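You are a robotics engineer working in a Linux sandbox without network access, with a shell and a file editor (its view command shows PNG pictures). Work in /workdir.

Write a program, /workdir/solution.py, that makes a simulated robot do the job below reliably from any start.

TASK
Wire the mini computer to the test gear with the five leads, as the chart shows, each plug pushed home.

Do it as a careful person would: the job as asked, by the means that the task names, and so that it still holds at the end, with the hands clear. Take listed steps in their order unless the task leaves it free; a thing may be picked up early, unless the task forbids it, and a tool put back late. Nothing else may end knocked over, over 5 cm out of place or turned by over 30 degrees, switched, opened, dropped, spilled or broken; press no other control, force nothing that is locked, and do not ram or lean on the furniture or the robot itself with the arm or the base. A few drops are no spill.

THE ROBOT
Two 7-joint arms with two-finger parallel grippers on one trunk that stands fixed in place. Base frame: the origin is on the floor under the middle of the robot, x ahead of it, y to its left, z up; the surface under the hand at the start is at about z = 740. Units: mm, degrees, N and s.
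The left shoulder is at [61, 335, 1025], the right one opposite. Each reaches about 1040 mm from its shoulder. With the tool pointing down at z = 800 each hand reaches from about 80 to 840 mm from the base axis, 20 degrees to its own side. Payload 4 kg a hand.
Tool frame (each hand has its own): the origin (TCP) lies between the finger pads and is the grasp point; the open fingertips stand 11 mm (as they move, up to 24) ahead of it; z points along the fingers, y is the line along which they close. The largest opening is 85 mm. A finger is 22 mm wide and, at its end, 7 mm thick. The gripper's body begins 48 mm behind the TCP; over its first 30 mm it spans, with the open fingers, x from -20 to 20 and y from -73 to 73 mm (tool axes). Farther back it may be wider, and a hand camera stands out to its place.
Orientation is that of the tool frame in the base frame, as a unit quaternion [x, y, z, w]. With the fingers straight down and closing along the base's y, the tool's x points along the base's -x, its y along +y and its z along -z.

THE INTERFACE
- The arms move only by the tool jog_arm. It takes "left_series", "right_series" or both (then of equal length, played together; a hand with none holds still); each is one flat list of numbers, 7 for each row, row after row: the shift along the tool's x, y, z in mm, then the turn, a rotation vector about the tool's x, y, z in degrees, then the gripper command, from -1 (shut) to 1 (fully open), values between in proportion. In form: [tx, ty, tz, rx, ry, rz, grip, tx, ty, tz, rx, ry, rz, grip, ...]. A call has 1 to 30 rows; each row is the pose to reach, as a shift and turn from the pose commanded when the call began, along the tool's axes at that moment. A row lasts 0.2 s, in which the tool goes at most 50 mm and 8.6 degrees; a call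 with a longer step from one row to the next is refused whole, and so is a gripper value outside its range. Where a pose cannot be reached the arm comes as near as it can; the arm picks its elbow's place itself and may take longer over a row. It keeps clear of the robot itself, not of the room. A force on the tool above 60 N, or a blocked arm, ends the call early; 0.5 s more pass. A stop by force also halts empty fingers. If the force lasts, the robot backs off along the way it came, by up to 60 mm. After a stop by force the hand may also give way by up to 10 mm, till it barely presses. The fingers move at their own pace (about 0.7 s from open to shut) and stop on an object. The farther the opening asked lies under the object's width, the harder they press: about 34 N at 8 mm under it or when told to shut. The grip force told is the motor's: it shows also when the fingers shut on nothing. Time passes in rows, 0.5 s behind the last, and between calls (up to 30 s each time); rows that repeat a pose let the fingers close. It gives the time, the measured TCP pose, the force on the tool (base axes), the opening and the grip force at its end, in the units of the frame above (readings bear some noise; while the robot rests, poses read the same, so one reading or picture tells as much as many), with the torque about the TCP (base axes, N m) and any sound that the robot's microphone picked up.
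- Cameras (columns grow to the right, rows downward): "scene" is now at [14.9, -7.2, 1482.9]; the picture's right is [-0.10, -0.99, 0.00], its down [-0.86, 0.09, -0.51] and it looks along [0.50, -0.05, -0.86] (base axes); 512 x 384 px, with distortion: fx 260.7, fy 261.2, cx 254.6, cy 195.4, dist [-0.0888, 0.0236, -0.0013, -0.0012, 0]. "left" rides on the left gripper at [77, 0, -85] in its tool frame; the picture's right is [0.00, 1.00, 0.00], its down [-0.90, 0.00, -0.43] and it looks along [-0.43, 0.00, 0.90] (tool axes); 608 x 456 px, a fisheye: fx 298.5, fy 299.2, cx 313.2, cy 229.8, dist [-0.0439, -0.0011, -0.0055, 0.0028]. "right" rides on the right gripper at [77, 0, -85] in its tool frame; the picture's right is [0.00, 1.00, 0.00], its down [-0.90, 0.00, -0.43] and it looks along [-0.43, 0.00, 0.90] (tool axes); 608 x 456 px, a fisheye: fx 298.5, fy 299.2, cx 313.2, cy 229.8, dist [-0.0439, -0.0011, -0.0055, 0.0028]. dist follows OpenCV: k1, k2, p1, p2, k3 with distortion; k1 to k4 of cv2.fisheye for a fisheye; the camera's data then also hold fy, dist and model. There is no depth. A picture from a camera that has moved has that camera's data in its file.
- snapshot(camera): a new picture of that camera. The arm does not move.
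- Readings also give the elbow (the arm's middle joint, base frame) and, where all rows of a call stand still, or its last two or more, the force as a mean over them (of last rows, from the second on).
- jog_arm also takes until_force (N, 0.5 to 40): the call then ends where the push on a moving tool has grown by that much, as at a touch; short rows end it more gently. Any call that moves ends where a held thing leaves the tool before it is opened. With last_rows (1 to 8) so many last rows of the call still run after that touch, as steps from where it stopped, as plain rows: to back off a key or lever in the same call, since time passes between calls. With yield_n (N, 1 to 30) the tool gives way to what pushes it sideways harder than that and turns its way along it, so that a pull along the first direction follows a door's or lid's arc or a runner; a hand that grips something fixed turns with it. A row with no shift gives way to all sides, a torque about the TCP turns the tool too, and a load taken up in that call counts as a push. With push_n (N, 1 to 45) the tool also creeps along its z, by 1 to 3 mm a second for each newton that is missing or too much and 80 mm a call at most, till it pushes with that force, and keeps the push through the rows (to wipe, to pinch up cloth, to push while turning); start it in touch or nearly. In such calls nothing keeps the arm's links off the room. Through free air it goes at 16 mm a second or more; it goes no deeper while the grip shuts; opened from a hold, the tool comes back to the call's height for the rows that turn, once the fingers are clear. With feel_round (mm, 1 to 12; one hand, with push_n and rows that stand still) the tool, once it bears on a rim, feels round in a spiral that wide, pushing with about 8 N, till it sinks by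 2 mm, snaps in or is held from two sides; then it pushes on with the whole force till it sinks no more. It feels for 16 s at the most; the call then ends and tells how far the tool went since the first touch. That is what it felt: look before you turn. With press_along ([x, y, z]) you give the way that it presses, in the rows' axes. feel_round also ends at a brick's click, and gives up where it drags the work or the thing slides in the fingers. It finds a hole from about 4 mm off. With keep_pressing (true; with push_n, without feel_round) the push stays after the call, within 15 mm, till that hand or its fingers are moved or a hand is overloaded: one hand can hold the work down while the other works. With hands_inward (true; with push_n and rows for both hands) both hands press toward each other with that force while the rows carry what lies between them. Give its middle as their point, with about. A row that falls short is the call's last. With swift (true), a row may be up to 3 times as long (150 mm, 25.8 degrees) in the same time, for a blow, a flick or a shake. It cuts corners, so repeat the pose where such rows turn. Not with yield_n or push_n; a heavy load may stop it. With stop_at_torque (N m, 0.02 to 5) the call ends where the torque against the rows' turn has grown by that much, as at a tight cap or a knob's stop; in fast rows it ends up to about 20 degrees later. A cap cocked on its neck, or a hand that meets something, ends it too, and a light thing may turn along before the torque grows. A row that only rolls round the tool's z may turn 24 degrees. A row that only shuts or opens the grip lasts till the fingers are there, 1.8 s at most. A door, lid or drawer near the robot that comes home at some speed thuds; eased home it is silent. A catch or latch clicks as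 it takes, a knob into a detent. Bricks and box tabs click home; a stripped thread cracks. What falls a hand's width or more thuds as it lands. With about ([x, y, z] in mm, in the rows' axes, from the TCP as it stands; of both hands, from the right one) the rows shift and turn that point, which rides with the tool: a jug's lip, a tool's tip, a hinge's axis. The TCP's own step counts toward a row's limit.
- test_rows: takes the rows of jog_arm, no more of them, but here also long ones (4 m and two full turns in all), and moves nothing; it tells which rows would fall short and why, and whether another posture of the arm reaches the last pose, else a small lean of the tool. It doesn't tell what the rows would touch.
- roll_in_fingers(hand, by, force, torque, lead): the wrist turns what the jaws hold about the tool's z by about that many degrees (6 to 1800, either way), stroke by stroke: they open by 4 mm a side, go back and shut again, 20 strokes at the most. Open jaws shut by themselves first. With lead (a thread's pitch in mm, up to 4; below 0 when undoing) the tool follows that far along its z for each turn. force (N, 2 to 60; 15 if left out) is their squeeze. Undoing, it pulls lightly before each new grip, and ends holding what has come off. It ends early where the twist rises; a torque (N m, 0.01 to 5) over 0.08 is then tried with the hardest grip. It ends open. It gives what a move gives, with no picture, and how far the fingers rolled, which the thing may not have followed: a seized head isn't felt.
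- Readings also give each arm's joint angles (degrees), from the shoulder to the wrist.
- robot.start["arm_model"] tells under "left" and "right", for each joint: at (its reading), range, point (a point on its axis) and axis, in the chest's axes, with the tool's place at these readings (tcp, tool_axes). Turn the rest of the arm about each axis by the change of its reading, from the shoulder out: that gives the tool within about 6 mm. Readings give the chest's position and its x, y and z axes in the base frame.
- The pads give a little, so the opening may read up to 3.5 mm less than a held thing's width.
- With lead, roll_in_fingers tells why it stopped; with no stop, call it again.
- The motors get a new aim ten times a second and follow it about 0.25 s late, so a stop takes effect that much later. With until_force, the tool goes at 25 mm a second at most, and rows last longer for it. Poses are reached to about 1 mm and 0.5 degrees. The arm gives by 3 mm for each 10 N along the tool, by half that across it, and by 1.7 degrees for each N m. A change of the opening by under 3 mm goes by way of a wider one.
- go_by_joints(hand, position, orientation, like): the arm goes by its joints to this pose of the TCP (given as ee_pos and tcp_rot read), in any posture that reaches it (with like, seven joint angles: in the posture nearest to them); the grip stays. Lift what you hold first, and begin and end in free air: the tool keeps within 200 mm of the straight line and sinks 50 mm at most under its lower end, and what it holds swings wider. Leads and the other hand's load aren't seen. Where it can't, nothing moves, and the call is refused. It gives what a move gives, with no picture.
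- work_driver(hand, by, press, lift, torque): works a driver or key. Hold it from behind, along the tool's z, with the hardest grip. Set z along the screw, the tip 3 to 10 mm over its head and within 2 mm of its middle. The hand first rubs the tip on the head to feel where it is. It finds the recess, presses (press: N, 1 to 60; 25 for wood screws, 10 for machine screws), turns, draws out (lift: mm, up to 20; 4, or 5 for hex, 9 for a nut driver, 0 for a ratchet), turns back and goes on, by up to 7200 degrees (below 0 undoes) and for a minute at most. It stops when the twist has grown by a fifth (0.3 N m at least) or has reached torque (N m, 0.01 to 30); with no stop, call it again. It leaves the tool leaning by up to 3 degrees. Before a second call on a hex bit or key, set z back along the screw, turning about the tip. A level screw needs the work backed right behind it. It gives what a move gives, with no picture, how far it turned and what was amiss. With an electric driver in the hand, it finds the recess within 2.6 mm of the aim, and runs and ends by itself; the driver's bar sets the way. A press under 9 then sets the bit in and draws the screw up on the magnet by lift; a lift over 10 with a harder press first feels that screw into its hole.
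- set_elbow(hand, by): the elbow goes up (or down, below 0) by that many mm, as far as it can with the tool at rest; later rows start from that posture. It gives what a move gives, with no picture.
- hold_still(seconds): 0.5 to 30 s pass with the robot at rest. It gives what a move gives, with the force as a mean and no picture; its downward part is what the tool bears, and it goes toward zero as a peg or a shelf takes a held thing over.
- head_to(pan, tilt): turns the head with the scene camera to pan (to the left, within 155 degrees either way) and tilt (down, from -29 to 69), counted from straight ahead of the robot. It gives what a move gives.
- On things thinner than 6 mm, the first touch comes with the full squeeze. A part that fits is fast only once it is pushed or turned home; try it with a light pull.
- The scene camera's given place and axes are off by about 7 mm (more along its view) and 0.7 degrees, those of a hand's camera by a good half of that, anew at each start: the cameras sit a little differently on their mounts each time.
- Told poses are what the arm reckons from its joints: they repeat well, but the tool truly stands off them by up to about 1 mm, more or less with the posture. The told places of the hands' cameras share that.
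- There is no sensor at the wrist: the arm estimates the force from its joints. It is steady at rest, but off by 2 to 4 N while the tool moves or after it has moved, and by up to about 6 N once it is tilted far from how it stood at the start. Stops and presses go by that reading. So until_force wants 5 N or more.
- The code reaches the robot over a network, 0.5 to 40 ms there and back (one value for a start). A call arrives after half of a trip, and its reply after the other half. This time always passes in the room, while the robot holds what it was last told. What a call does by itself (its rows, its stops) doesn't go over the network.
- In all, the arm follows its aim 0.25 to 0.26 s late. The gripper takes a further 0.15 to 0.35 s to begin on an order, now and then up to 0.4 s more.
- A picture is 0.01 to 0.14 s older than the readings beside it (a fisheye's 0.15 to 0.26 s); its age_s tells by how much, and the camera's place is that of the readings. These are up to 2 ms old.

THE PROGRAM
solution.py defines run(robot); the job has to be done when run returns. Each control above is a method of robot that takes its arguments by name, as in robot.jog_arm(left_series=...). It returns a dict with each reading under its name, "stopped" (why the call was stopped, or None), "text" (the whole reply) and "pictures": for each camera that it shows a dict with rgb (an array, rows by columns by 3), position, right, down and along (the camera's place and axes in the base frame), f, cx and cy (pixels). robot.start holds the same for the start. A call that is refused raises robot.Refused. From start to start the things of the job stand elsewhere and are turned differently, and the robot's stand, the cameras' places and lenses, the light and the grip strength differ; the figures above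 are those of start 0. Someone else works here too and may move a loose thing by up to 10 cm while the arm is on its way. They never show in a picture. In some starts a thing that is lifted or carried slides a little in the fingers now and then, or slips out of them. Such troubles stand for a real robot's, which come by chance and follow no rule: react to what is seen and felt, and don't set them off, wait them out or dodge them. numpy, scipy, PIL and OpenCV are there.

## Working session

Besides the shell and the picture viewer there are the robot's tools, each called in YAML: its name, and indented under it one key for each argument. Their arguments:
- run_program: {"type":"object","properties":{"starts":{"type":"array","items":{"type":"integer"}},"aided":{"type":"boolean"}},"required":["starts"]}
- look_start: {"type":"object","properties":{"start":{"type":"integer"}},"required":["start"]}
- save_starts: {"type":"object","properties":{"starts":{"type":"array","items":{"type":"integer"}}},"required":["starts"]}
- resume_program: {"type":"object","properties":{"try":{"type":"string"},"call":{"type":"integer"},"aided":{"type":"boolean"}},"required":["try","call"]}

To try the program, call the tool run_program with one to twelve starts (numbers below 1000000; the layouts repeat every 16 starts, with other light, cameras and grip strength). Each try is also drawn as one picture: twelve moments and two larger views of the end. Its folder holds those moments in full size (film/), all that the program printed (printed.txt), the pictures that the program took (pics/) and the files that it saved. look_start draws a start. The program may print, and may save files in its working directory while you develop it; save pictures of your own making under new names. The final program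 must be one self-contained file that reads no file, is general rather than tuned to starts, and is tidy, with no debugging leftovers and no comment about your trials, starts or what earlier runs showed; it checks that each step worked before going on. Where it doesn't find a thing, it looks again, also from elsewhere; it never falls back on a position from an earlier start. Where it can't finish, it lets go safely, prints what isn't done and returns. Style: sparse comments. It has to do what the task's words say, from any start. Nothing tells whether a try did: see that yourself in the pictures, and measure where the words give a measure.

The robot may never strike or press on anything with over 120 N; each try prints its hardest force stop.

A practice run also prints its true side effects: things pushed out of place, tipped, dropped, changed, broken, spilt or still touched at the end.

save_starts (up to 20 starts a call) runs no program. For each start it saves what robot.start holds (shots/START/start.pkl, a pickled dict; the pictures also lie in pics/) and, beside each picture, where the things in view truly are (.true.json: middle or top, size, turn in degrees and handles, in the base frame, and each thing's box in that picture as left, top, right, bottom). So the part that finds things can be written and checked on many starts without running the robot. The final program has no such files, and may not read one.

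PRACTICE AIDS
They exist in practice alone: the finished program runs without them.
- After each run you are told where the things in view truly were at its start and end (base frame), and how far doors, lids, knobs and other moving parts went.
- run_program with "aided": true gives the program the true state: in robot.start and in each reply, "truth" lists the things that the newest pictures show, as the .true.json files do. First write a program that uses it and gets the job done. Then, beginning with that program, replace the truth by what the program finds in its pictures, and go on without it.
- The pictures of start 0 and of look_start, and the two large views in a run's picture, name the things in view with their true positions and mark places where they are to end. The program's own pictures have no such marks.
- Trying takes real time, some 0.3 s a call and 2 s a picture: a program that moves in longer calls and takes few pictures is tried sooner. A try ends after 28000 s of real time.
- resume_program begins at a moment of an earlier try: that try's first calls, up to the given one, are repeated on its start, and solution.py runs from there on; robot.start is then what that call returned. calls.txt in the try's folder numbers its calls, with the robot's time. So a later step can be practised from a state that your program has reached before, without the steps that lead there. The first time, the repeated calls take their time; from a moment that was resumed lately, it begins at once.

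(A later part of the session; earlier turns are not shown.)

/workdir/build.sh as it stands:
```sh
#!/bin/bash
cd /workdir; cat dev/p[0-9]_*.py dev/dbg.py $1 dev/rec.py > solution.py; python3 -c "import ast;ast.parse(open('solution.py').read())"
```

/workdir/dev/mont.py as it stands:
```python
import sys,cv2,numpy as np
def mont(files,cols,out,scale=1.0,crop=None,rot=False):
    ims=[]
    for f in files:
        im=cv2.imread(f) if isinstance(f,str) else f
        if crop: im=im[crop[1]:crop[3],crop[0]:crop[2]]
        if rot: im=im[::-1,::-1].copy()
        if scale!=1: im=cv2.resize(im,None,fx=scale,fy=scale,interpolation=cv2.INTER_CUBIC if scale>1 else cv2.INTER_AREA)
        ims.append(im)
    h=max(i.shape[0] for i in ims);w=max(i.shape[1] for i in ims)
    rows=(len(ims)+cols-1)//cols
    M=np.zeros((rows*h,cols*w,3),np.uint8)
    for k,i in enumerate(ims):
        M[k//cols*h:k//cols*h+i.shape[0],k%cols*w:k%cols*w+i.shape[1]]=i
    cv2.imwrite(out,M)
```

```bash
cd /workdir; cat dev/p6_plan.py
```

```text
def hand_shape(opening):
    """Points on the outside of fingers, wrist and camera (tool frame)."""
    w, tip = opening / 2, finger_reach(opening)
    knuckle = 64 + 0.21 * w
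    zs, ys = np.array([(-78, 45), (-66, knuckle), (-46, knuckle), (tip - 50, min(w + 36, knuckle)), (tip - 37, min(w + 31, knuckle)),
                       (tip - 33, w + 14), (tip - 15, w + 13.5), (tip, w + 8)]).T
    z = np.unique(np.r_[zs, np.arange(-78, tip, 6.0)])
    points = [np.c_[x * np.where(z < -40, 20, 11), y * np.interp(z, zs, ys), z] for x in (-1, 1) for y in (-1, 0, 1)]
    a = np.radians(np.arange(0, 360, 20))
    points += [np.c_[r * np.cos(a), r * np.sin(a), np.full(len(a), z)] for z, r in ((-78, 39), (-100, 39), (-120, 42), (-140, 48), (-180, 50))]
    points.append([(x, y, z) for x in (60, 80, 100) for y in (-24, 0, 24) for z in (-70, -90, -112)])
    return np.concatenate(points)


def clearance(row, poses, opening, spare=None):
    """Least distance of a hand at these poses from the gear, the chart and the plugs that are in."""
    solids = [(0, lo - 4, 0, 200, hi + 4, top + 1) for lo, hi, top in BOXES] + [(100, -460, 0, 400, 440, 268)]
    for socket in row.sockets:
        if socket.plugged and socket is not spare:
            y, half = row.local(socket.p)[1], socket.kind.width / 2
            solids += [(-socket.kind.length - 2, y - half, 0, 0, y + half, SOCKET_HEIGHT + 7), (-46, y - 3, 0, 0, y + 3, SOCKET_HEIGHT + 2)]
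    solids, shape = np.array(solids, float), hand_shape(opening)
    points = row.local(np.concatenate([p + shape @ R.T for p, R in poses]))
    points = points[points[:, 0] > -100, None]
    gaps = np.maximum(np.maximum(solids[:, :3] - points, points - solids[:, 3:]), 0)
    return np.linalg.norm(gaps, axis=-1).min(initial=35.0)


def pinch_pose(point, yaw, lean, width, opening):
    """Hand pose that pinches a thing at a point, with the fingertips just off the table."""
    R = tool(yaw, *lean)
    past = (point[2] - TABLE - 0.5 - 9.5 * abs(R[2, 0]) - (opening / 2 + 3) * abs(R[2, 1])) / -R[2, 2]
    return point + R[:, 2] * (past - finger_reach(width)), R


def wrist_side(yaw):
    return 1 if -105 < wrap(yaw - 80) < 115 else -1


def raised(pose, z):
    return np.r_[pose[0][:2], z], pose[1]


class Way:
    """How one arm takes a plug from the table to a socket."""

    LEANS = [(tilt, roll) for roll in (0, 7, -7, 13, -13) for tilt in (10, 15, 4, 19) if tilt + abs(roll) < 29]

    def __init__(self, row, arm, plug, socket, lean, gap, entry=0):
        self.row, self.arm, self.plug, self.socket, self.lean, self.entry = row, arm, plug, socket, lean, entry
        self.opening, self.turning = plug.kind.width + 2 * gap, wrist_side(plug.yaw)
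        self.grasp = pinch_pose(plug.at([plug.kind.grip, 0, 0]), plug.yaw, lean, plug.kind.width, self.opening)
        self.landing = self.along(entry)
        self.hold(plug, *self.grasp)

    def along(self, distance):
        return self.grasp[0] + distance * frame(self.plug.yaw)[:, 0], self.grasp[1]

    def hold(self, plug, p, R):
        """Note how the plug sits in the hand; the jaws centre and square it."""
        axis = R.T @ plug.R[:, 0]
        self.held_p = (R.T @ (plug.p - p)) * [1, 0, 1]
        self.held_R = tool(0, np.degrees(np.arctan2(axis[2], -axis[0]))).T

    def held(self, p, R):
        return Plug(self.plug.kind, p + R @ self.held_p, R @ self.held_R)

    def facing(self, gap, rise=0.0):
        """Hand pose with the plug's nose that far in front of the socket."""
        R = self.row.R @ self.held_R.T
        return self.socket.p - self.row.R @ (self.plug.kind.tip + [gap, 0, -rise]) - R @ self.held_p, R

    def carry(self, start):
        """Poses from the table to just above and before the socket, or None."""
        end = self.facing(18, rise=14)
        for z, back in ((820, 85), (830, 130), (870, 110), (940, 110)):
            def drawn_back(pose):
                return raised((pose[0] - self.row.R[:, 0] * max(0, self.row.local(pose[0])[0] + back), pose[1]), z)
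            poses = [raised(start, z), drawn_back(start), drawn_back(end), raised(end, z), end]
            steps = between(poses, self.turning, 30, 15)
            if self.arm.reaches(steps) and clearance(self.row, steps, self.plug.kind.width) > 3:
                return poses
        return None

    def fits_socket(self):
        home = self.facing(-self.plug.kind.nose)
        return self.arm.reaches([home, raised(home, 940)]) and clearance(self.row, [home], self.plug.kind.width, self.socket) > 1.5

    def possible(self):
        return (self.arm.reaches([self.grasp, self.landing, raised(self.landing, 940)])
                and clearance(self.row, [self.grasp, self.landing], self.opening) > 3
                and self.fits_socket() and self.carry(self.grasp) is not None)


def seated_plug(row, socket):
    return Plug(socket.kind, socket.p - row.R[:, 0] * (socket.kind.length / 2 + 0.5), row.R)


def blank(image, camera, plug, margin, strand=None):
    """Wipe a plug, and its cable if given, out of a camera's map."""
    kind, scale = plug.kind, camera.f[0] / np.linalg.norm(plug.p - camera.pos)
    solid = np.r_[kind.body, kind.sleeve, prism(kind.tip[0], kind.tip[0], kind.hole, kind.hole, kind.round)]
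    hull = cv2.convexHull(np.round(camera.project(plug.at(solid))).astype(np.int32))
    cv2.fillConvexPoly(image, hull, 0)
    cv2.polylines(image, [hull], True, 0, round(2 * margin * scale) + 2)
    if strand is not None:
        cv2.polylines(image, [np.round(camera.project(strand)).astype(np.int32)], False, 0, round((4 + 2 * margin) * scale) + 1)
    return image


def two_views(cameras, images, points):
    """Image values at a grid of points from the nearest camera that shows them, and from the next; NaN if there is none."""
    far = np.array([np.linalg.norm(points - c.pos, axis=-1) + 1000 * ~c.shows(points) for c in cameras])
    order = np.argsort(far, 0)
    values = [np.where(far < 1000, [c.sample(points, image) for c, image in zip(cameras, group)], np.nan) for group in images]
    return [np.take_along_axis(v, order, 0)[k] for k, v in enumerate(values)]


def crowding(row, cameras, points, plug, strand):
    """Which points of the table have something over them, other than this plug and its cable."""
    crowded = np.zeros(points.shape[:2], bool)
    for kind in KINDS:
        sharp = [blank(c.maps[kind].copy(), c, plug, 2, strand if kind in (plug.kind, POWER) else None) for c in cameras]
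        layers = [points + 3 * UP]
        sockets = [s.p for s in row.sockets if s.kind is kind and s.plugged]
        if sockets:
            # A cable sags from its socket to the table, so two views have to agree on where it is.
            near = np.min([np.linalg.norm((points - p)[..., :2], axis=-1) for p in sockets], 0)
            sag = np.interp(near, [55, 210], [SOCKET_HEIGHT - 3, 0])[..., None]
            layers += [layers[0] + share * sag * UP for share in (0.35, 0.6, 0.8, 1.0)]
        wide = [cv2.dilate(c.maps[kind], np.ones((9, 9))) for c in cameras] if sockets else [np.ones_like(sharp[0])] * len(cameras)
        for layer in layers:
            first, second = two_views(cameras, (sharp, wide), layer)
            backed = kind is not POWER or min(cameras, key=lambda c: np.linalg.norm(c.pos - plug.p)).on_table(layer)
            crowded |= (first > 0.5) & ~(second < 0.4) & backed
    return crowded & row.table(points)


class Room:
    """What lies round a plug, and where the fingers can come down to slide onto it."""

    def __init__(self, row, cameras, plug):
        kind = plug.kind
        local = grid([kind.grip - 46, kind.width / 2 + 14, -kind.height / 2], [1, 0, 0], [0, -1, 0], 92, kind.width + 28, 1.0)
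        crowded = crowding(row, cameras, plug.at(local), plug, plug.at([kind.tail, kind.tail - [22, 0, 0]]))
        thick = cv2.morphologyEx(crowded.astype(np.uint8), cv2.MORPH_OPEN, np.ones((8, 6))) > 0
        x, beside = local[..., 0] - kind.grip, np.abs(local[..., 1]) - kind.width / 2
        self.nose_covered = (crowded & (beside < 5) & (x > 11) & (local[..., 0] < kind.tip[0])).sum() > 12
        self.entries = []
        for entry in (0, 8, -8, 16, -16, 24, -24, 32, -32):
            for gap in (4.5, 3.0):
                lanes = (beside < gap + 8) & (beside > -2)
                swept = lanes & (x > min(0, entry) - 12) & (x < max(0, entry) + 12)
                if (crowded & lanes & (np.abs(x - entry) < 12.5)).sum() < 10 and (crowded & swept).sum() < 170 and (thick & swept).sum() < 10:
                    self.entries.append((gap, entry))
        self.entries = self.entries[:5]


class Survey:
    """The table as a set of pictures from above shows it."""

    STEP = 1.5

    def __init__(self, row, cameras):
        self.row, self.cameras, self.grid = row, cameras, row.top_grid(self.STEP)
        self.seated, self.loose, self.tops = {}, {}, {}
        for socket in row.sockets:
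            if socket.plugged:
                plug = seated_plug(row, socket)
                self.seated[socket] = plug.fit(self.nearest(plug)[:1], (4, 3, 0.3, 0.3, 0.3, 1))
        for socket in self.seated:
            for camera in cameras:
                for kind in (socket.kind, POWER):
                    blank(camera.maps[kind], camera, seated_plug(row, socket), 3)
        for kind in KINDS:
            missing = sum(s.kind is kind and not s.plugged for s in row.sockets)
            self.loose[kind] = find_plugs(kind, cameras, self.grid)[:missing] if missing else []
        for plug in self.plugs():
            plug.strand, plug.room = follow(plug, self.nearest(plug), 46)[0], Room(row, self.nearest(plug), plug)

    def plugs(self):
        return [plug for kind in KINDS for plug in self.loose[kind]]

    def done(self, kind):
        return all(s.plugged for s in self.row.sockets if s.kind is kind)

    def nearest(self, plug):
        return sorted(self.cameras, key=lambda c: np.linalg.norm(c.pos - plug.p) + 1000 * (not c.shows(plug.p[None])[0]))[:2]

    def top(self, kind):
        if kind not in self.tops:
            points = self.grid + 2 * UP
            self.tops[kind] = np.nan_to_num(two_views(self.cameras, [[c.maps[kind] for c in self.cameras]], points)[0]) * self.row.table(points)
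        return self.tops[kind]

    def read(self, image, points):
        """Values of a map on the top grid at points."""
        cells = (self.row.local(self.grid[0, 0]) - self.row.local(points))[..., :2] / self.STEP
        return ndimage.map_coordinates(image, np.moveaxis(cells, -1, 0), order=1, mode='nearest')


def hanging_strands(row, kind):
    """About where the two halves of a lead will hang once both its plugs are in."""
    ys = [np.mean(s.places) if s.p is None else row.local(s.p)[1] for s in row.sockets if s.kind is kind]
    depth, t = 40 + np.sqrt(200 ** 2 - np.ptp(ys) ** 2 / 4), np.linspace(0, 1, 45)
    return [row.at(np.c_[-depth * t, np.interp(t, [0.3, 0.6, 1], y + (np.mean(ys) - y) * np.array([0, 0.35, 1])), 0 * t]) for y in ys]


def distance(a, b):
    """Least distance, seen from above, between two sets of points."""
    return np.linalg.norm(np.atleast_2d(a)[:, None, :2] - np.atleast_2d(b)[None, :, :2], axis=-1).min()


def course(plug):
    """Points from a plug's nose along its cable."""
    return np.r_[plug.at([[x, 0, 0] for x in np.arange(plug.kind.tip[0], plug.kind.tail[0], -5)]), plug.strand]


def hindrance(row, first, plug, socket):
    """How much a finished lead of the kind first would be in the way of taking a plug to its socket."""
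    cables, way = hanging_strands(row, first), np.linspace(plug.p, socket.p, 80)
    close = np.interp(row.local(plug.p)[0], [-150, -90], [0, 1])
    crossing = [cable for cable in cables if distance(cable, course(plug)[:-8]) < 7]
    hooks = sum(distance(cable, way) < 7 for cable in crossing)
    covered = np.interp(min(distance(cable, plug.p) for cable in cables), [18, 45], [1.5, 0])
    hemmed = np.interp(min(distance(cable[:10], plug.p) for cable in cables), [45, 80], [2, 0])
    return covered + hemmed + hooks * (1 + 1.5 * close) + len(crossing) * close


def on_top(view, plug, other):
    """Above 0 where a plug and its cable lie over another's, below 0 where they lie under them."""
    points = np.array([p for p in course(plug) if distance(p, course(other)) < 4]).reshape(-1, 3)
    return float(np.sum(view.read(view.top(plug.kind) - view.top(other.kind), points))) if len(points) else 0.0


def paired(row, plugs, sockets):
    """Plugs with the sockets that they reach without a twist in the lead."""
    if len(plugs) == 2:
        left = np.cross(UP, sum(plug.strand[20] - plug.strand[34] for plug in plugs))
        plugs = sorted(plugs, key=lambda plug: plug.strand[28:35].mean(0) @ left)
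    return list(zip(plugs, sorted(sockets, key=lambda s: row.local(s.p)[1])))


class Pull:
    """Moving a lead by its cable: the places (point, heading) that the pinch goes through, and the plugs afterwards."""

    def __init__(self, worth, places, lift, plugs=()):
        self.worth, self.places, self.lift, self.plugs = worth, places, lift, plugs

    def poses(self, row, arm):
        """Side for the wrist and hand poses, or None if there is no room."""
        yaws = np.array([yaw for _, yaw in self.places])
        for turning in sorted((1, -1), key=lambda t: t != arm.turning):
            for lean in ((0, 0), (12, 0), (-12, 0), (0, 9), (0, -9), (24, 0), (-24, 0), (12, 9), (12, -9)):
                for start in sorted((wrap(yaws[0]), wrap(yaws[0] + 180)), key=lambda a: abs(wrap(a - 60 * turning))):
                    wanted = turning * (wrap(start - 90 * turning) + 90 * turning + yaws - yaws[0])
                    within = np.clip(wanted, -24, 194)
                    if within[0] != wanted[0] or np.abs(within - wanted).max() > 30:
                        continue
                    low = [pinch_pose(p, turning * yaw, lean, 4, 14) for (p, _), yaw in zip(self.places, within)]
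                    z = low[0][0][2]
                    poses = [low[0], *(raised(pose, z + self.lift) for pose in low), raised(low[-1], z + 4)]
                    if (clearance(row, low[:1], 14) > 3 and arm.reaches(poses + [raised(low[0], 940), raised(low[-1], 940)])
                            and clearance(row, between(poses, turning, 20, 10), 14) > 3):
                        return turning, poses
        return None


def pulls(view, plug, twin):
    """Ways to move a plug by its cable. The crease keeps its place on the cable, so one half of a lead
    swings about it; a lead with a loose twin can also be drawn by the crease, both plugs trailing."""
    row, kind, strand = view.row, plug.kind, plug.strand
    free = ndimage.distance_transform_edt(~crowding(row, view.cameras, view.grid, plug, strand)) * view.STEP
    margin = ndimage.distance_transform_edt(row.table(view.grid)) * view.STEP
    own, pivot = cv2.dilate(view.top(kind), np.ones((3, 3))), strand[38]
    others = [course(other)[:7] for other in view.plugs() if other is not plug]
    fixed = np.concatenate([np.full((1, 3), 1e4)] + [c for k in KINDS if view.done(k) for c in hanging_strands(row, k)])

    def openness(after):
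        body = after.at([[x, 0, 0] for x in (kind.grip - 12, kind.grip, kind.grip + 12, kind.tip[0])])
        edge = view.read(margin, body).min()
        return min(view.read(free, body).min() - kind.width / 2, 20) + 0.2 * min(edge, 60) - 100 * (edge < 14)

    options = []
    for k in range(2, 45, 2):
        p, yaw = strand[k], heading(strand[k - 2] - strand[k + 2])
        spare = min(view.read(free, p + grid([-12, 10, 0], [1, 0, 0], [0, -1, 0], 24, 20, 2.0) @ frame(yaw).T).min(), 6)
        if view.read(own, strand[k - 1:k + 2]).min() < 0.35 or spare < 1:
            continue
        for angle in (10, -10, 16, -16, 23, -23, 31, -31, 40, -40, 50, -50, 62, -62) if k < 28 else ():
            arc = np.array([pivot + (p - pivot) @ frame(angle * t).T for t in np.linspace(0, 1, 9)])
            ahead = heading(arc[-1] - pivot)
            after = lying(kind, arc[-1] + (5 * k - kind.tail[0]) * frame(ahead)[:, 0], ahead)
            swept = np.linspace(plug.p, after.p, 12)[3:]
            worth = (openness(after) + spare - 0.6 * k - 0.1 * abs(angle) - 6 * (view.read(free, arc[2:]).min() < 8)
                     - 15 * sum(distance(swept, other) < kind.width for other in others) - 20 * (distance(after.p, plug.p) < 28))
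            turned = wrap(ahead - yaw)
            options.append(Pull(worth, [(p, yaw), (arc[4], yaw + turned / 2), (arc[-1], yaw + turned)], 16 + 1.5 * k, [after]))
        if twin is None or k < 30:
            continue
        middle = (plug.at(kind.tail) + twin.at(kind.tail)) / 2 * [1, 1, 0] + p[2] * UP
        course_now = heading(middle - strand[42])
        for course_then in row.yaw + np.sign(wrap(course_now - row.yaw)) * np.array([20, 35, 50, 62, 75]):
            for back in (30, 60, 90, 120, 160):
                angle, ahead = wrap(course_then - course_now), frame(course_then)[:, 0]
                places = [(middle + (p - middle) @ frame(angle * t).T - s * back * ahead, yaw + angle * t)
                          for t, s in ((0, 0), (0.5, 0.15), (0.9, 0.5), (1, 1))]
                after = [lying(kind, q.at(kind.tail) - (back + kind.tail[0]) * ahead, course_then) for q in (plug, twin)]
                track = np.concatenate([np.linspace(a[0], b[0], 12) for a, b in zip(places, places[1:])])
                worth = (min(map(openness, after)) + spare - 0.3 * abs(k - 42) - 0.03 * back - 0.05 * abs(angle) - 25 * (distance(track, fixed) < 12)
                         - 100 * (view.read(margin, np.array([places[-1][0], middle - (back + 200) * ahead])).min() < 12))
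                options.append(Pull(worth, places, 45, after))
    return options


def drags(view, kind):
    """Ways to draw any free stretch of a lead toward the middle of the table."""
    seen = view.top(kind)
    others = cv2.dilate(np.max([view.top(k) for k in KINDS if k is not kind], 0), np.ones((19, 19))) > 0.5
    smooth = cv2.GaussianBlur(seen, (0, 0), 1.2)
    slope = cv2.Sobel(smooth, -1, 0, 1) + 1j * cv2.Sobel(smooth, -1, 1, 0)
    grain = ndimage.gaussian_filter(slope ** 2, 3)
    ridge = (smooth > 0.35) & (smooth > 0.9 * cv2.dilate(smooth, np.ones((3, 3)))) & ~others
    ridge &= np.abs(grain) > 0.6 * ndimage.gaussian_filter(np.abs(slope) ** 2, 3)
    anchors = [s.p for s in view.row.sockets if s.kind is kind and s.plugged]
    options = []
    for cell in map(tuple, np.argwhere(ridge)[::8]):
        p, yaw = view.grid[cell] + 2 * UP, view.row.yaw + np.degrees(np.angle(grain[cell])) / 2 + 90
        for side in (-60, 60):
            x, y, _ = view.row.local(p)
            end = view.row.at([np.clip(-140, x - 60, x + 60), np.clip(y + side, -380, 360), 2])
            if all(170 < distance(p, anchor) and distance(end, anchor) < max(200, distance(p, anchor)) for anchor in anchors):
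                options.append(Pull(-30.0, [(p, yaw), (end, yaw)], 40))
    return options
```

```bash
cd /workdir; cat dev/p7_job.py dev/dbg.py dev/rec.py dev/ev.sh
```

```text
class Job:
    def __init__(self, robot):
        self.robot = robot
        self.arms = self.left, self.right = Arm(robot, 'left'), Arm(robot, 'right')
        self.row, self.mishaps, self.pulls = None, [], dict.fromkeys(KINDS, 0)
        self.random = np.random.default_rng(0)

    def look(self, arm):
        camera = arm.look()
        camera.table = self.row.table
        points = self.row.top_grid(7.0)
        camera.maps = colour_maps(camera, points[8:-4, 4:-4])
        return camera

    def go(self, arm, pose, opening=None, settle=0):
        """Take an empty hand to a pose, over the top of the gear if need be."""
        self.make_room(arm, arm.p, pose[0])
        here, wide = (arm.p, arm.R), max(arm.opening, opening or 0)
        if clearance(self.row, between([here, pose], arm.turning, 20, 10), wide) > 15 and min(arm.p[2], pose[0][2]) > 815:
            return arm.move(pose, opening=opening, settle=settle)
        top = max(940, arm.p[2])
        return arm.move(raised(here, top)) and arm.move(raised(pose, max(940, pose[0][2])), pose, opening=opening, settle=settle)

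    def make_room(self, arm, *points):
        """Send the other arm aside from where this one will work."""
        other = self.left if arm is self.right else self.right
        need = max(other.sign * p[1] for p in points) + 310
        if other.sign * other.p[1] < need - 10:
            top = max(other.p[2], 960)
            other.move(raised((other.p, other.R), top), (np.array([390, other.sign * need, top]), tool(0)))

    def set_posture(self, arm, turning):
        if arm.in_posture(turning):
            return True
        arm.move(raised((arm.p, arm.R), max(arm.p[2], 960)), (np.r_[380, arm.p[1], 1060], tool(0)))
        return arm.take_posture(turning)

    def start(self):
        """Bring the arms aside, find the row of gear, and calibrate the hand cameras."""
        for arm in self.arms:
            arm.turning = arm.sign if arm.q[5] > 0 else -arm.sign
            arm.move((np.r_[400, arm.p[1], 1110], arm.R), (np.r_[400, 430 * arm.sign, 1100], tool(0)), opening=85)
        for arm in self.arms:
            arm.take_posture(1)
            log('posture', arm.side, arm.q, arm.turning)
        for head in (None, (0, 55), (10, 48), (-15, 60)):
            if head:
                self.robot.head_to(pan=head[0], tilt=head[1])
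            self.row = guess_row(Camera(self.robot.snapshot(camera='scene')['pictures']['scene']))
            if self.row and self.calibrate() and self.find_row():
                return True
        return False

    def calibrate(self):
        for arm in self.arms:
            cameras = []
            for x, y, z, yaw in ((-150, 170, 880, 70), (-160, 270, 860, 100), (-170, 220, 840, 60), (-140, 120, 900, 90)):
                if arm.mount is MOUNT and self.go(arm, (self.row.at([x, y * arm.sign, z - TABLE]), tool(yaw * arm.turning)), 85, settle=1):
                    cameras.append(arm.look())
                    arm.mount = (len(cameras) > 1 and fit_mount(cameras)) or MOUNT
            log('mount', arm.side, arm.mount[0], len(cameras))
        return all(arm.mount is not MOUNT for arm in self.arms)

    def view_face(self, y, attempt=0):
        """A picture of the faces of the gear, at a place along the row."""
        x, side, z, tilt = ((-72, 0, 120, 22), (-80, 25, 100, 25), (-60, -25, 125, 14), (-95, 0, 95, 30))[attempt % 4]
        pose = self.row.at([x, y + side, z]), tool(self.row.yaw, tilt)
        arms = [arm for arm in self.arms if arm.reaches([pose])] or self.arms
        arm = min(arms, key=lambda arm: np.linalg.norm(arm.shoulder - pose[0]))
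        self.go(arm, pose, 85, settle=1)
        return self.look(arm)

    def find_row(self):
        return any(self.row.find_computer(self.view_face(0, attempt)) for attempt in range(4))

    def find_sockets(self):
        for socket in sorted(self.row.sockets, key=lambda s: (s.places[0] < 0, abs(s.places[0]))):
            for attempt, least in enumerate((0.5, 0.45, 0.38, 0.33)):
                if socket.p is None:
                    self.row.find_socket(socket, self.view_face(np.mean(socket.places), attempt + socket.misses), least)
        log('sockets', [None if s.p is None else s.p[:2].round(1).tolist() for s in self.row.sockets])

    def survey(self):
        cameras = []
        for arm in sorted(self.arms, key=lambda arm: arm.sign * self.row.local(arm.p)[1]):
            for y in (110, 330):
                self.go(arm, (self.row.at([-105, y * arm.sign, 220]), tool(self.row.yaw)), 85, settle=1)
                cameras.append(self.look(arm))
        view = Survey(self.row, cameras)
        log('survey t', self.left.reply['time_s'], ' '.join('%s(%.0f %.0f %.0f %.2f %s)' % (p.kind.name, *p.p[:2], p.yaw, p.score, p.room.entries[:1]) for p in view.plugs()))
        log(' seated', ' '.join('%s(%.1f %.1f %.2f)' % (s.kind.name, *(p.p - seated_plug(self.row, s).p)[:2], p.score) for s, p in view.seated.items()))
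        return view

    def open_sockets(self, kind):
        return [s for s in self.row.sockets if s.kind is kind and not s.plugged and s.p is not None]

    def arms_near(self, point):
        return sorted(self.arms, key=lambda arm: np.linalg.norm(arm.shoulder - point))

    def way_for(self, plug, socket, entries, arms=None):
        ways = (Way(self.row, arm, plug, socket, lean, gap, entry) for arm in arms or self.arms_near((plug.p + socket.p) / 2)
                for lean in Way.LEANS for gap, entry in entries)
        return next((way for way in ways if way.possible()), None)

    def troubles(self, plug):
        return sum(kind is plug.kind and np.linalg.norm(p - plug.p) < 12 for kind, p in self.mishaps)

    def takeable(self, plug):
        return any(self.way_for(plug, socket, [(4.5, 0)]) for socket in self.open_sockets(plug.kind))

    def safe_first(self, plug, twin):
        """Whether the twin can still be taken once this plug is in; it about keeps its distance from the gear."""
        x, twin_x = self.row.local(plug.p)[0], self.row.local(twin.p)[0]
        return twin_x < -100 or (twin_x < min(-58, x + 10) and self.takeable(twin))

    def ready_way(self, view, kind, choosy):
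        """The best way to put in one of a lead's plugs as they lie; None if none is free enough."""
        options, sockets, plugs = [], self.open_sockets(kind), view.loose[kind]
        if choosy and len(plugs) != sum(s.kind is kind and not s.plugged for s in self.row.sockets):
            return None
        for plug, socket in paired(self.row, plugs, sockets) if len(plugs) == len(sockets) else product(plugs, sockets):
            twins = [twin for twin in plugs if twin is not plug]
            if self.troubles(plug) < 2 and not (choosy and twins and not self.safe_first(plug, twins[0])):
                way = self.way_for(plug, socket, plug.room.entries)
                if way:
                    outer = any(self.row.local(twin.p)[0] > self.row.local(plug.p)[0] for twin in twins)
                    options.append((30 * self.troubles(plug) - 20 * plug.score + 0.5 * abs(way.entry) + 25 * outer, way))
        return min(options, key=lambda o: o[0])[1] if options else None

    def lead_order(self, view):
        """A half-done lead first, then the order in which finished leads lie least in the way of the others."""
        kinds = [kind for kind in KINDS if self.open_sockets(kind)]
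        harm = {}
        for first, later in permutations(kinds, 2):
            harm[first, later] = sum(hindrance(self.row, first, *pair) for pair in paired(self.row, view.loose[later], self.open_sockets(later)))
            harm[first, later] += 2.5 * np.clip(sum(on_top(view, a, b) for a, b in product(view.loose[later], view.loose[first])), 0, 1)
        order = min(permutations(kinds), key=lambda order: sum(harm[pair] for pair in combinations(order, 2)))
        log(' order', [k.name for k in order], sum(harm[pair] for pair in combinations(order, 2)))

        def rank(kind):
            begun = any(s.plugged for s in self.row.sockets if s.kind is kind)
            return (sum(k is kind for k, _ in self.mishaps) + self.pulls[kind]) // 5, not begun
        return sorted(order, key=rank)

    def pick(self, way, view):
        """Take the plug from the table. Gives the way as it turned out, or None."""
        arm, plug, kind = way.arm, way.plug, way.plug.kind
        if not self.set_posture(arm, way.turning):
            return None
        self.make_room(arm, way.grasp[0], way.socket.p)
        for _ in range(2):
            if not self.go(arm, raised(way.grasp, way.grasp[0][2] + 58), way.opening, settle=2):
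                return None
            camera = self.look(arm)
            near = self.row.at(grid(self.row.local(plug.p) * [1, 1, 0] + [45, 45, 0], [-1, 0, 0], [0, -1, 0], 90, 90, Survey.STEP))
            found = [p for p in find_plugs(kind, [camera], near) if np.linalg.norm(p.p - plug.p) < 22]
            if not found:
                log(' gone', truth(arm, kind))
                return None
            before, plug = plug, found[0]
            plug.room = Room(self.row, [camera, view.nearest(plug)[0]], plug)
            log(' close', plug.p, plug.yaw, plug.score, plug.room.entries, plug.room.nose_covered, truth(arm, kind, plug.p))
            way = self.way_for(plug, way.socket, plug.room.entries, [arm])
            if way is None or abs(wrap(plug.yaw - before.yaw)) > 60:
                return None
            if np.linalg.norm(plug.p - before.p) < 8 and abs(wrap(plug.yaw - before.yaw)) < 15:
                break
        if not self.lower(arm, way.landing, way.opening):
            return None
        if way.entry:
            arm.move(way.grasp, step=5, settle=1)
        way.hold(plug, arm.p, arm.R)
        arm.set_opening(0)
        arm.stay()
        log(' shut', way.lean, way.entry, arm.width - kind.width, way.held_p)
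        if abs(arm.width - kind.width) > 1.2:
            self.let_go(arm, way.opening)
            return None
        return way

    def lower(self, arm, pose, opening):
        """Bring open fingers down to the table. False if they land on something."""
        above = pose[0] - 16 * pose[1][:, 2], pose[1]
        arm.move(raised(above, max(arm.p[2], above[0][2])), opening=opening)
        guard = {'until_force': 15} if clearance(self.row, [pose, above], opening) < 14 else {}
        clear = arm.move(above, settle=1, **guard)
        rest = arm.force
        if clear:
            arm.move(pose, step=6, settle=2)
            if np.abs(arm.p - pose[0]).max() > 0.8 and arm.force[2] - rest[2] < 3:
                arm.move(pose, settle=2)
        if arm.p[2] - pose[0][2] > 2.0:
            log(' landed on something', clear, arm.p - pose[0], arm.force - rest)
            arm.shift(50 * UP)
            return False
        return True

    def let_go(self, arm, opening):
        arm.set_opening(opening)
        arm.stay()
        arm.shift(50 * UP)

    def in_hand(self, way):
        """Where the picture shows the held plug, in the axes of where it should be: shift, pitch and score."""
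        camera = self.look(way.arm)
        expected = way.held(*camera.hand)
        seen = expected.fit([camera], (3, 0.5, 1.0, 1, 3, 1))
        log(' held', (seen.p - expected.p) @ expected.R, turn_between(expected.R, seen.R), seen.score, 'w', way.arm.width, truth(way.arm, way.plug.kind, expected.p, expected))
        return (seen.p - expected.p) @ expected.R, turn_between(expected.R, seen.R)[1], seen.score

    def push(self, way, force, **options):
        """Push the held plug toward its socket. True if it is heard to snap in."""
        arm = way.arm
        arm.stay(push_n=force, press_along=(arm.R.T @ self.row.R[:, 0]).tolist(),
                 about=(way.held_p + way.held_R @ way.plug.kind.tip).tolist(), **options)
        log(' push', force, arm.p - way.facing(0)[0], arm.force, notes(arm))
        return arm.heard('snap', 'click')

    def press_in(self, way):
        """Feel for the socket and push the plug home."""
        arm, kind = way.arm, way.plug.kind
        for rise in (0, 3.5, -3.5):
            pose = way.facing(4, rise)
            arm.move(pose, step=10, settle=2)
            if np.abs(arm.p - pose[0]).max() > 0.7:
                arm.move(pose, settle=2)
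            if self.push(way, 14, feel_round=4):
                return True
            if (arm.p - way.facing(0)[0]) @ self.row.R[:, 0] > 0.6 * kind.nose and self.push(way, 24):
                return True
            arm.move(way.facing(10), step=5)
            if not arm.holds(kind):
                break
        return False

    def plug_in(self, way, view):
        kind, lay = way.plug.kind, way.plug.p
        log('PLUG', way.socket.name, way.arm.side, way.plug.p.round(), round(way.plug.yaw))
        way = self.pick(way, view)
        if way is None:
            self.mishaps.append((kind, lay))
            return
        arm, start = way.arm, way.grasp
        self.in_hand(way)
        if way.plug.room.nose_covered and clearance(self.row, [way.along(-28)], kind.width) > 3 and way.carry(way.along(-28)):
            start = way.along(-28)
            arm.move(start, step=10)
        path = way.carry(start) or way.carry(way.grasp)
        carried = path and arm.move(*path, way.facing(18), step=24, angle=6, settle=1)
        log(' carried', carried, arm.force, notes(arm))
        if carried and arm.holds(kind) and self.in_hand(way) and self.press_in(way):
            way.socket.plugged = True
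            self.let_go(arm, kind.width + 8)
            return
        log(' FAILED')
        self.mishaps.append((kind, lay))
        if path and arm.holds(kind):
            arm.move(*path[::-1], raised(start, start[0][2] + 20), step=24, angle=6)
            arm.move(raised(start, start[0][2] + 2), step=5, until_force=8)
        self.let_go(arm, way.opening)

    def check_by_touch(self, socket):
        """Grip the plug that should be in a socket and push it home again; note if it isn't there."""
        kind = socket.kind
        plug = lying(kind, socket.p, self.row.yaw)
        ways = (Way(self.row, arm, plug, socket, lean, 4.5) for arm in self.arms_near(socket.p) for lean in Way.LEANS)
        way = next((way for way in ways if way.fits_socket()), None)
        if way is None:
            return
        arm, pose = way.arm, way.facing(3 - kind.nose)
        if not (self.go(arm, raised(pose, pose[0][2] + 50), way.opening) and arm.move(pose, step=10, settle=2)):
            return
        arm.set_opening(0)
        arm.stay()
        socket.plugged = arm.holds(kind)
        log('TOUCH', socket.name, arm.width, socket.plugged)
        if socket.plugged:
            self.push(way, 18)
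        self.let_go(arm, way.opening)

    def best_pull(self, view, kind):
        """A pull that brings a plug of this lead into the open, with its arm and poses; None if there is none."""
        plugs = view.loose[kind]
        options = drags(view, kind)
        for plug in plugs:
            options += pulls(view, plug, next((twin for twin in plugs if twin is not plug), None))
        noise = self.random.normal(0, 0.5 + 2 * self.pulls[kind], len(options))
        for k in np.argsort([-pull.worth for pull in options] - noise):
            pull = options[k]
            after = sorted(pull.plugs, key=lambda plug: -self.row.local(plug.p)[0])
            if len(after) == 1 and len(plugs) == 2:
                if not self.safe_first(after[0], max(plugs, key=lambda plug: distance(plug.strand, pull.places[0][0]))):
                    continue
            if pull.worth < -60 or (after and (self.row.local(after[0].p)[0] > -48 or not self.takeable(after[0]))):
                continue
            for arm in self.arms_near(pull.places[0][0]):
                plan = pull.poses(self.row, arm)
                if plan:
                    log('PULL', kind.name, arm.side, pull.worth, pull.lift, pull.places[0], pull.places[-1], [(p.p[:2].round(), round(p.yaw)) for p in after])
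                    return (arm, kind, pull.places[0][0], *plan)
        return None

    def pull(self, arm, kind, spot, turning, poses):
        grasp, *rest = poses
        self.pulls[kind] += 1
        self.make_room(arm, spot, rest[-1][0])
        if not (self.set_posture(arm, turning) and self.go(arm, raised(grasp, grasp[0][2] + 58), 14, settle=2)):
            return
        camera = self.look(arm)
        axes = frame(angles(grasp[1])[0])
        strip = camera.sample(spot + grid([-7, 8, 0], [1, 0, 0], [0, -1, 0], 14, 16, 0.5) @ axes.T, camera.maps[kind]).mean(0)
        strip = ndimage.gaussian_filter1d(strip, 3)
        aside = (8 - 0.5 * np.argmax(strip)) * axes[:, 1]
        log(' cable', strip.max(), aside)
        if strip.max() > 0.3 and self.lower(arm, (grasp[0] + aside, grasp[1]), 14):
            arm.set_opening(0)
            arm.stay()
            log(' pinched', arm.width)
            if 0.8 < arm.width < 7.5:
                arm.move(*rest, step=14, angle=5)
                log(' drawn', arm.width, arm.force, notes(arm))
            self.let_go(arm, 18)

    def next_step(self, view):
        """Put in one plug, or move a lead so that one can be taken. False if neither can be done."""
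        for kind in self.lead_order(view):
            way = self.ready_way(view, kind, choosy=self.pulls[kind] < 4)
            plan = None if way else self.best_pull(view, kind)
            if plan:
                self.pull(*plan)
                return True
            way = way or self.ready_way(view, kind, choosy=False)
            if way:
                self.plug_in(way, view)
                return True
        return False

    def work(self):
        if not self.start():
            return
        for _ in range(ROUNDS):
            if any(s.p is None for s in self.row.sockets):
                self.find_sockets()
            view = self.survey()
            if any(arm.popped for arm in self.arms):
                log('POP')
                self.left.popped = self.right.popped = False
                for socket in view.seated:
                    self.check_by_touch(socket)
            elif all(s.plugged for s in self.row.sockets) or not self.next_step(view):
                break


def main(robot):
    job = Job(robot)
    job.work()
    print('done', sum(s.plugged for s in job.row.sockets))

np.set_printoptions(precision=1,suppress=True,linewidth=200)
ROUNDS=24
REC=[]
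def log(*a):
    with open('out.txt','a') as f: f.write('[%d] '%(len(REC[0].log)-1)+' '.join(str(round(float(x),2)) if isinstance(x,(float,np.floating)) else str(x).replace('array','').replace('np.float64','') for x in a)+'\n')
def notes(A):
    return [l.split(';')[0].replace('the %s tool went since the '%A.side,'').split('hand): ')[-1] for l in A.reply['text'].split('\n') if not l.startswith(('left_','right_','chest','head','time_s')) and 'joints allow' not in l]
def truth(A,kind,at=None,exp=None):
    T=REC[0].log[-1][2].get('truth')
    if not T:return ''
    if isinstance(T,dict):T=T.get('things',T)
    col=dict(power='black',video='purple',net='yellow',usb='blue',sound='green')[kind.name]
    t=[t for t in T if col in t['name'] and 'plug' in t['name']]
    if not t:return ''
    at=A.p if at is None else at
    t=min(t,key=lambda t:np.linalg.norm(np.array(t['centre'])-at));F=frame(t['yaw']+90)
    c=np.array(t['centre'])+F[:,0]*{'power':-1.1,'video':-2,'net':-2.8,'usb':-1.3,'sound':-3.6}[kind.name]
    return 'TRUE d%s %d tilt%d'%((c-at)@F,wrap(t['yaw']+90),t['tilt'])

class Recorder:
    def __init__(s, robot):
        s._r, s.start, s.Refused, s.log = robot, robot.start, robot.Refused, []
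        s._add('start', {}, robot.start)
    def _add(s, name, kw, r):
        q = {k: v for k, v in r.items() if k != 'pictures'}
        q['pictures'] = {c: {a: b for a, b in p.items() if a != 'rgb'} for c, p in r.get('pictures', {}).items()}
        s.log.append((name, kw, q))
    def __getattr__(s, name):
        f = getattr(s._r, name)
        def call(**kw):
            r = f(**kw); s._add(name, kw, r); return r
        return call
    def save(s):
        import pickle
        pickle.dump(s.log, open('log.pkl', 'wb'))

def run(robot):
    rec = Recorder(robot); REC.append(rec)
    try:
        main(rec)
    finally:
        rec.save()
#!/bin/bash
# compact event log: ev.sh RUNDIR [from] [to]
python3 - "$@" <<'PY'
import sys,glob,re
d=glob.glob('/workdir/runs/'+sys.argv[1])[0];a=int(sys.argv[2]) if len(sys.argv)>2 else 0;b=int(sys.argv[3]) if len(sys.argv)>3 else 1e9
full=len(sys.argv)>2
for l in open(d+'/out.txt'):
    m=re.match(r'\[(\d+)\] (.*)',l)
    if not m or not a<=int(m[1])<=b:continue
    t=re.sub(r' +',' ',m[2]).replace('[ ','[').replace(' ]',']').replace("'it sank and bears again, or is held from two sides'",'sank').replace('first touch: ','')
    w=t.split()[0]
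    if not full:
        if w in('survey','seated','order','close','held','cable','posture','blue','mount','computer','test','bench','network','backup','sockets'):continue
        if w=='shut' and abs(float(t.split(')')[1].split()[1]))<1.2:continue
        if w=='carried' and 'True' in t and t.endswith('[]'):continue
        if w=='push' and 'snap' in t:continue
    elif w in('seated',) and len(sys.argv)<5:continue
    print(m[1],t[:230])
PY
```

```bash
cd /workdir; sed -i 's/^ROUNDS=24/ROUNDS=32/' dev/dbg.py; ./build.sh; nproc; free -g; cat dev/lib.py; cat dev/t31.py
```

```text
2
               total        used        free      shared  buff/cache   available
Mem:               3           0           3           0           0           3
Swap:              0           0           0
import sys,glob,pickle,json,os,time
sys.path.insert(0,'/workdir/dev')
for _f in sorted(glob.glob('/workdir/dev/p[0-9]_*.py')): exec(compile(open(_f).read(),_f,'exec'))
from mont import mont
np.set_printoptions(precision=2,suppress=True,linewidth=200)
def loadpic(png):
    p=json.load(open(png[:-4]+'.json'));p['rgb']=cv2.imread(png)[...,::-1].copy();return p
P0,R0=MOUNT
GAUGE=np.zeros(6)
def handcam(png,x):
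    c=Camera(loadpic(png));side='left' if 'left' in png else 'right'
    R=c.R@R0.T;p=c.pos-R@np.array([76.8,0,-83.2 if side=='left' else -85.4])
    c.hand=p,R;c.pos=p+R@(P0+x[:3]+GAUGE[:3]);c.R=R@turn(GAUGE[3:])@R0@turn(x[3:6]);c.side=side;c.file=png;c.opening=85;return c
def survey(s):
    X=pickle.load(open('/workdir/dev/fingers.pkl','rb'))[1]
    d=glob.glob(f'/workdir/runs/00[57]_start{s}')[0]
    return {h:[handcam(f,X[s,h]) for f in sorted(glob.glob(f'{d}/pics/*_{h}.png'))] for h in ('left','right')}
def truth(s): return json.load(open(f'/workdir/shots/{s%16}/pics/000_scene.true.json'))['things']
SURV=[0,1,2,3,4,5,6,8,10,11,13,15]
def grid0(o,ex,ey,w,h,res):
    a,b=np.meshgrid(np.arange(w)*res,np.arange(h)*res)
    return np.array(o,float)+a[...,None]*np.array(ex,float)+b[...,None]*np.array(ey,float)
BYCOL=dict(zip(('black','purple','yellow','blue','green'),KINDS))
def true_plugs(things):
    out=[]
    for t in things:
        if 'plug' in t['name']:
            k=BYCOL[t['name'].split()[0]];F=frame(t['yaw']+90)
            out.append(Plug(k,np.array(t['centre'],float)+F[:,0]*{'power':-1.1,'video':-2,'net':-2.8,'usb':-1.3,'sound':-3.6}[k.name],F))
    return out
def rowxy(V):
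    p=V['left'][1].hand[0];s=int(V['left'][1].file.split('start')[1].split('/')[0]);cx=[t for t in truth(s) if 'chart' in t['name']][0]['centre'][0];return 482+50*round((cx-690)/50),-20+50*round((p[1]-330+20)/50)
def prep(c,x0,y0):
    c.table=lambda P:(P[...,0]<x0-2)&(P[...,0]>x0-268)&(P[...,1]>y0-452)&(P[...,1]<y0+432)
    c.maps=colour_maps(c,grid0([x0-20,y0+420,740],[0,-1,0],[-1,0,0],170,50,5));return c
def crop(c,plug,size=200,mm=32,kind=None,draw=True):
    u=c.project(plug.p);k=size/(2*mm*c.f[0]/np.linalg.norm(c.pos-plug.p))
    M=np.array([[-k,0,size/2+k*u[0]],[0,-k,size/2+k*u[1]]])
    a=cv2.warpAffine(c.rgb[...,::-1].copy(),M,(size,size),flags=cv2.INTER_CUBIC)
    b=cv2.warpAffine((c.maps[plug.kind]*255).astype(np.uint8),M,(size,size));b=np.dstack([b]*3)
    if draw:
        for q in plug.outline(c)[1]@M[:,:2].T+M[:,2]:
            for im in (a,b):cv2.circle(im,tuple(int(v) for v in np.round(q)),1,(0,0,255),-1)
    cv2.putText(a,'%.2f'%plug.score,(2,14),0,.5,(255,255,255),1)
    return np.hstack([a,b])
QUIET=[0]
def log(*a):
    if not QUIET[0]:print(*[np.round(x,2) if isinstance(x,(float,np.floating)) else x for x in a])
class Run:
    def __init__(s,name):
        s.dir=glob.glob(f'/workdir/runs/{name}*')[0] if not os.path.isdir(name) else name
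        s.log=pickle.load(open(s.dir+'/log.pkl','rb'))
        s.out=open(s.dir+'/out.txt').read()
        files=sorted(glob.glob(s.dir+'/pics/*.png'));files=[f for f in files if not os.path.basename(f).startswith('000')]
        files.sort(key=lambda f:int(os.path.basename(f).split('_')[0]))
        calls=[i for i,l in enumerate(s.log) if l[0]=='snapshot']
        s.files=dict(zip(calls,files));s.mount={};s.cache={}
        import re
        m=[l for l in s.out.split('\n') if re.match(r'\[\d+\] computer \d',l)][-1]
        o=[float(v) for v in m.split('[')[-1].strip(']').split()]
        s.row=Row(o[0],o[1])
        m=[l for l in s.out.split('\n') if '] sockets ' in l]
        if m:
            for so,p in zip(s.row.sockets,eval(m[0].split('sockets ')[1])): so.p=None if p is None else np.r_[p,778.]
        for side in ('left','right'):
            cs=[i for i in calls if s.log[i][1]['camera']==side][:2]
            s.mount[side]=MOUNT
            s.mount[side]=fit_mount([s.cam(i,False) for i in cs]) or MOUNT
    def cam(s,i,maps=True):
        side=s.log[i][1]['camera'];p=dict(s.log[i][2]['pictures'][side]);p['rgb']=cv2.imread(s.files[i])[...,::-1].copy()
        c=Camera(p);c.side=side;c.call=i
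        if side=='scene':return c
        st=s.log[0][2];R0=Rotation.from_quat(st[side+'_tcp_rot']).as_matrix()
        told=R0.T@(np.array(st['pictures'][side]['position'])-st[side+'_ee_pos'])
        R=c.R@MOUNT[1].T;pp=c.pos-R@np.array([76.8,0,told[2]]);c.hand=pp,R
        j=i
        while side+'_width' not in s.log[j][2]:j-=1
        c.opening=float(np.clip(s.log[j][2][side+'_width'],0,85))
        c.pos,c.R=pp+R@s.mount[side][0],R@s.mount[side][1]
        if maps:
            c.table=s.row.table;c.maps=colour_maps(c,s.row.top_grid(7.0)[8:-4,4:-4])
        return c
    def snaps(s,upto,n=4): return [i for i in s.files if i<=upto][-n:]
    def truth(s,i):
        T=s.log[i][2].get('truth');return true_plugs(T.get('things',T) if isinstance(T,dict) else T) if T else []
def topview(r,call,n=4,step=1.5):
    cams=[r.cam(i) for i in r.snaps(call,n)];g=r.row.top_grid(step)+2*UP
    far=np.array([np.linalg.norm(g-c.pos,axis=-1)+1000*~c.shows(g) for c in cams])
    ims=np.array([c.sample(g) for c in cams]);k=far.argmin(0)
    im=np.take_along_axis(ims,k[None,...,None],0)[0][...,::-1].copy()
    cv2.putText(im,str(call),(2,14),0,.5,(0,0,255),1)
    return im
class FakeArm(Arm):
    def __init__(s,side):
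        s.side=side;s.sign=1 if side=='left' else -1;s.shoulder=np.array([61.0,335*s.sign,1025]);s.turning=1
def fakejob(row):
    j=Job.__new__(Job);j.arms=j.left,j.right=FakeArm('left'),FakeArm('right');j.row=row;j.mishaps=[];j.pulls=dict.fromkeys(KINDS,0);j.random=np.random.default_rng(0)
    j.pull=lambda arm,kind,p,turning,poses:setattr(j,'plan',(arm,kind,p,poses,turning));j.plug_in=lambda w,v:setattr(j,'way',w);return j
def topx(row,P):
    L=row.local(P);return np.round(np.stack([(450-L[...,1])/1.5,-L[...,0]/1.5],-1)).astype(np.int32)
def setplugged(r,call):
    T=[p for i in r.snaps(call) for p in r.truth(i)]
    for s in r.row.sockets: s.plugged=any(p.kind is s.kind and np.linalg.norm(p.p-seated_plug(r.row,s).p)<8 for p in T)
from lib import *
ims=[]
for arg in sys.argv[1:]:
  name,calls=arg.split(':');r=Run(name)
  for s in r.row.sockets:
      if s.p is None:s.p=r.row.at([0,s.places[0],38])
  for call in map(int,calls.split(',')):
    setplugged(r,call);im=topview(r,call)
    t=time.time();v=Survey(r.row,[r.cam(i) for i in r.snaps(call)]);t1=time.time()-t
    j=fakejob(r.row);j.plan=j.way=None
    print('==',name,call);j.next_step(v);w=j.way
    print('way',w and (w.socket.name,w.plug.p,w.entry,w.lean),j.plan and j.plan[4],'t %.1f %.1f'%(t1,time.time()-t))
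    for p in v.plugs():cv2.polylines(im,[topx(r.row,course(p))],False,(0,0,255),1)
    if j.plan:cv2.polylines(im,[topx(r.row,np.array([p for p,R in j.plan[3]]))],False,(255,0,255),2);cv2.circle(im,topx(r.row,j.plan[2]),4,(255,0,255),2)
    if w:cv2.arrowedLine(im,topx(r.row,w.plug.p),topx(r.row,w.socket.p),(255,255,255),1)
    ims.append(im)
mont(ims,2,'/workdir/view/a.png')
```

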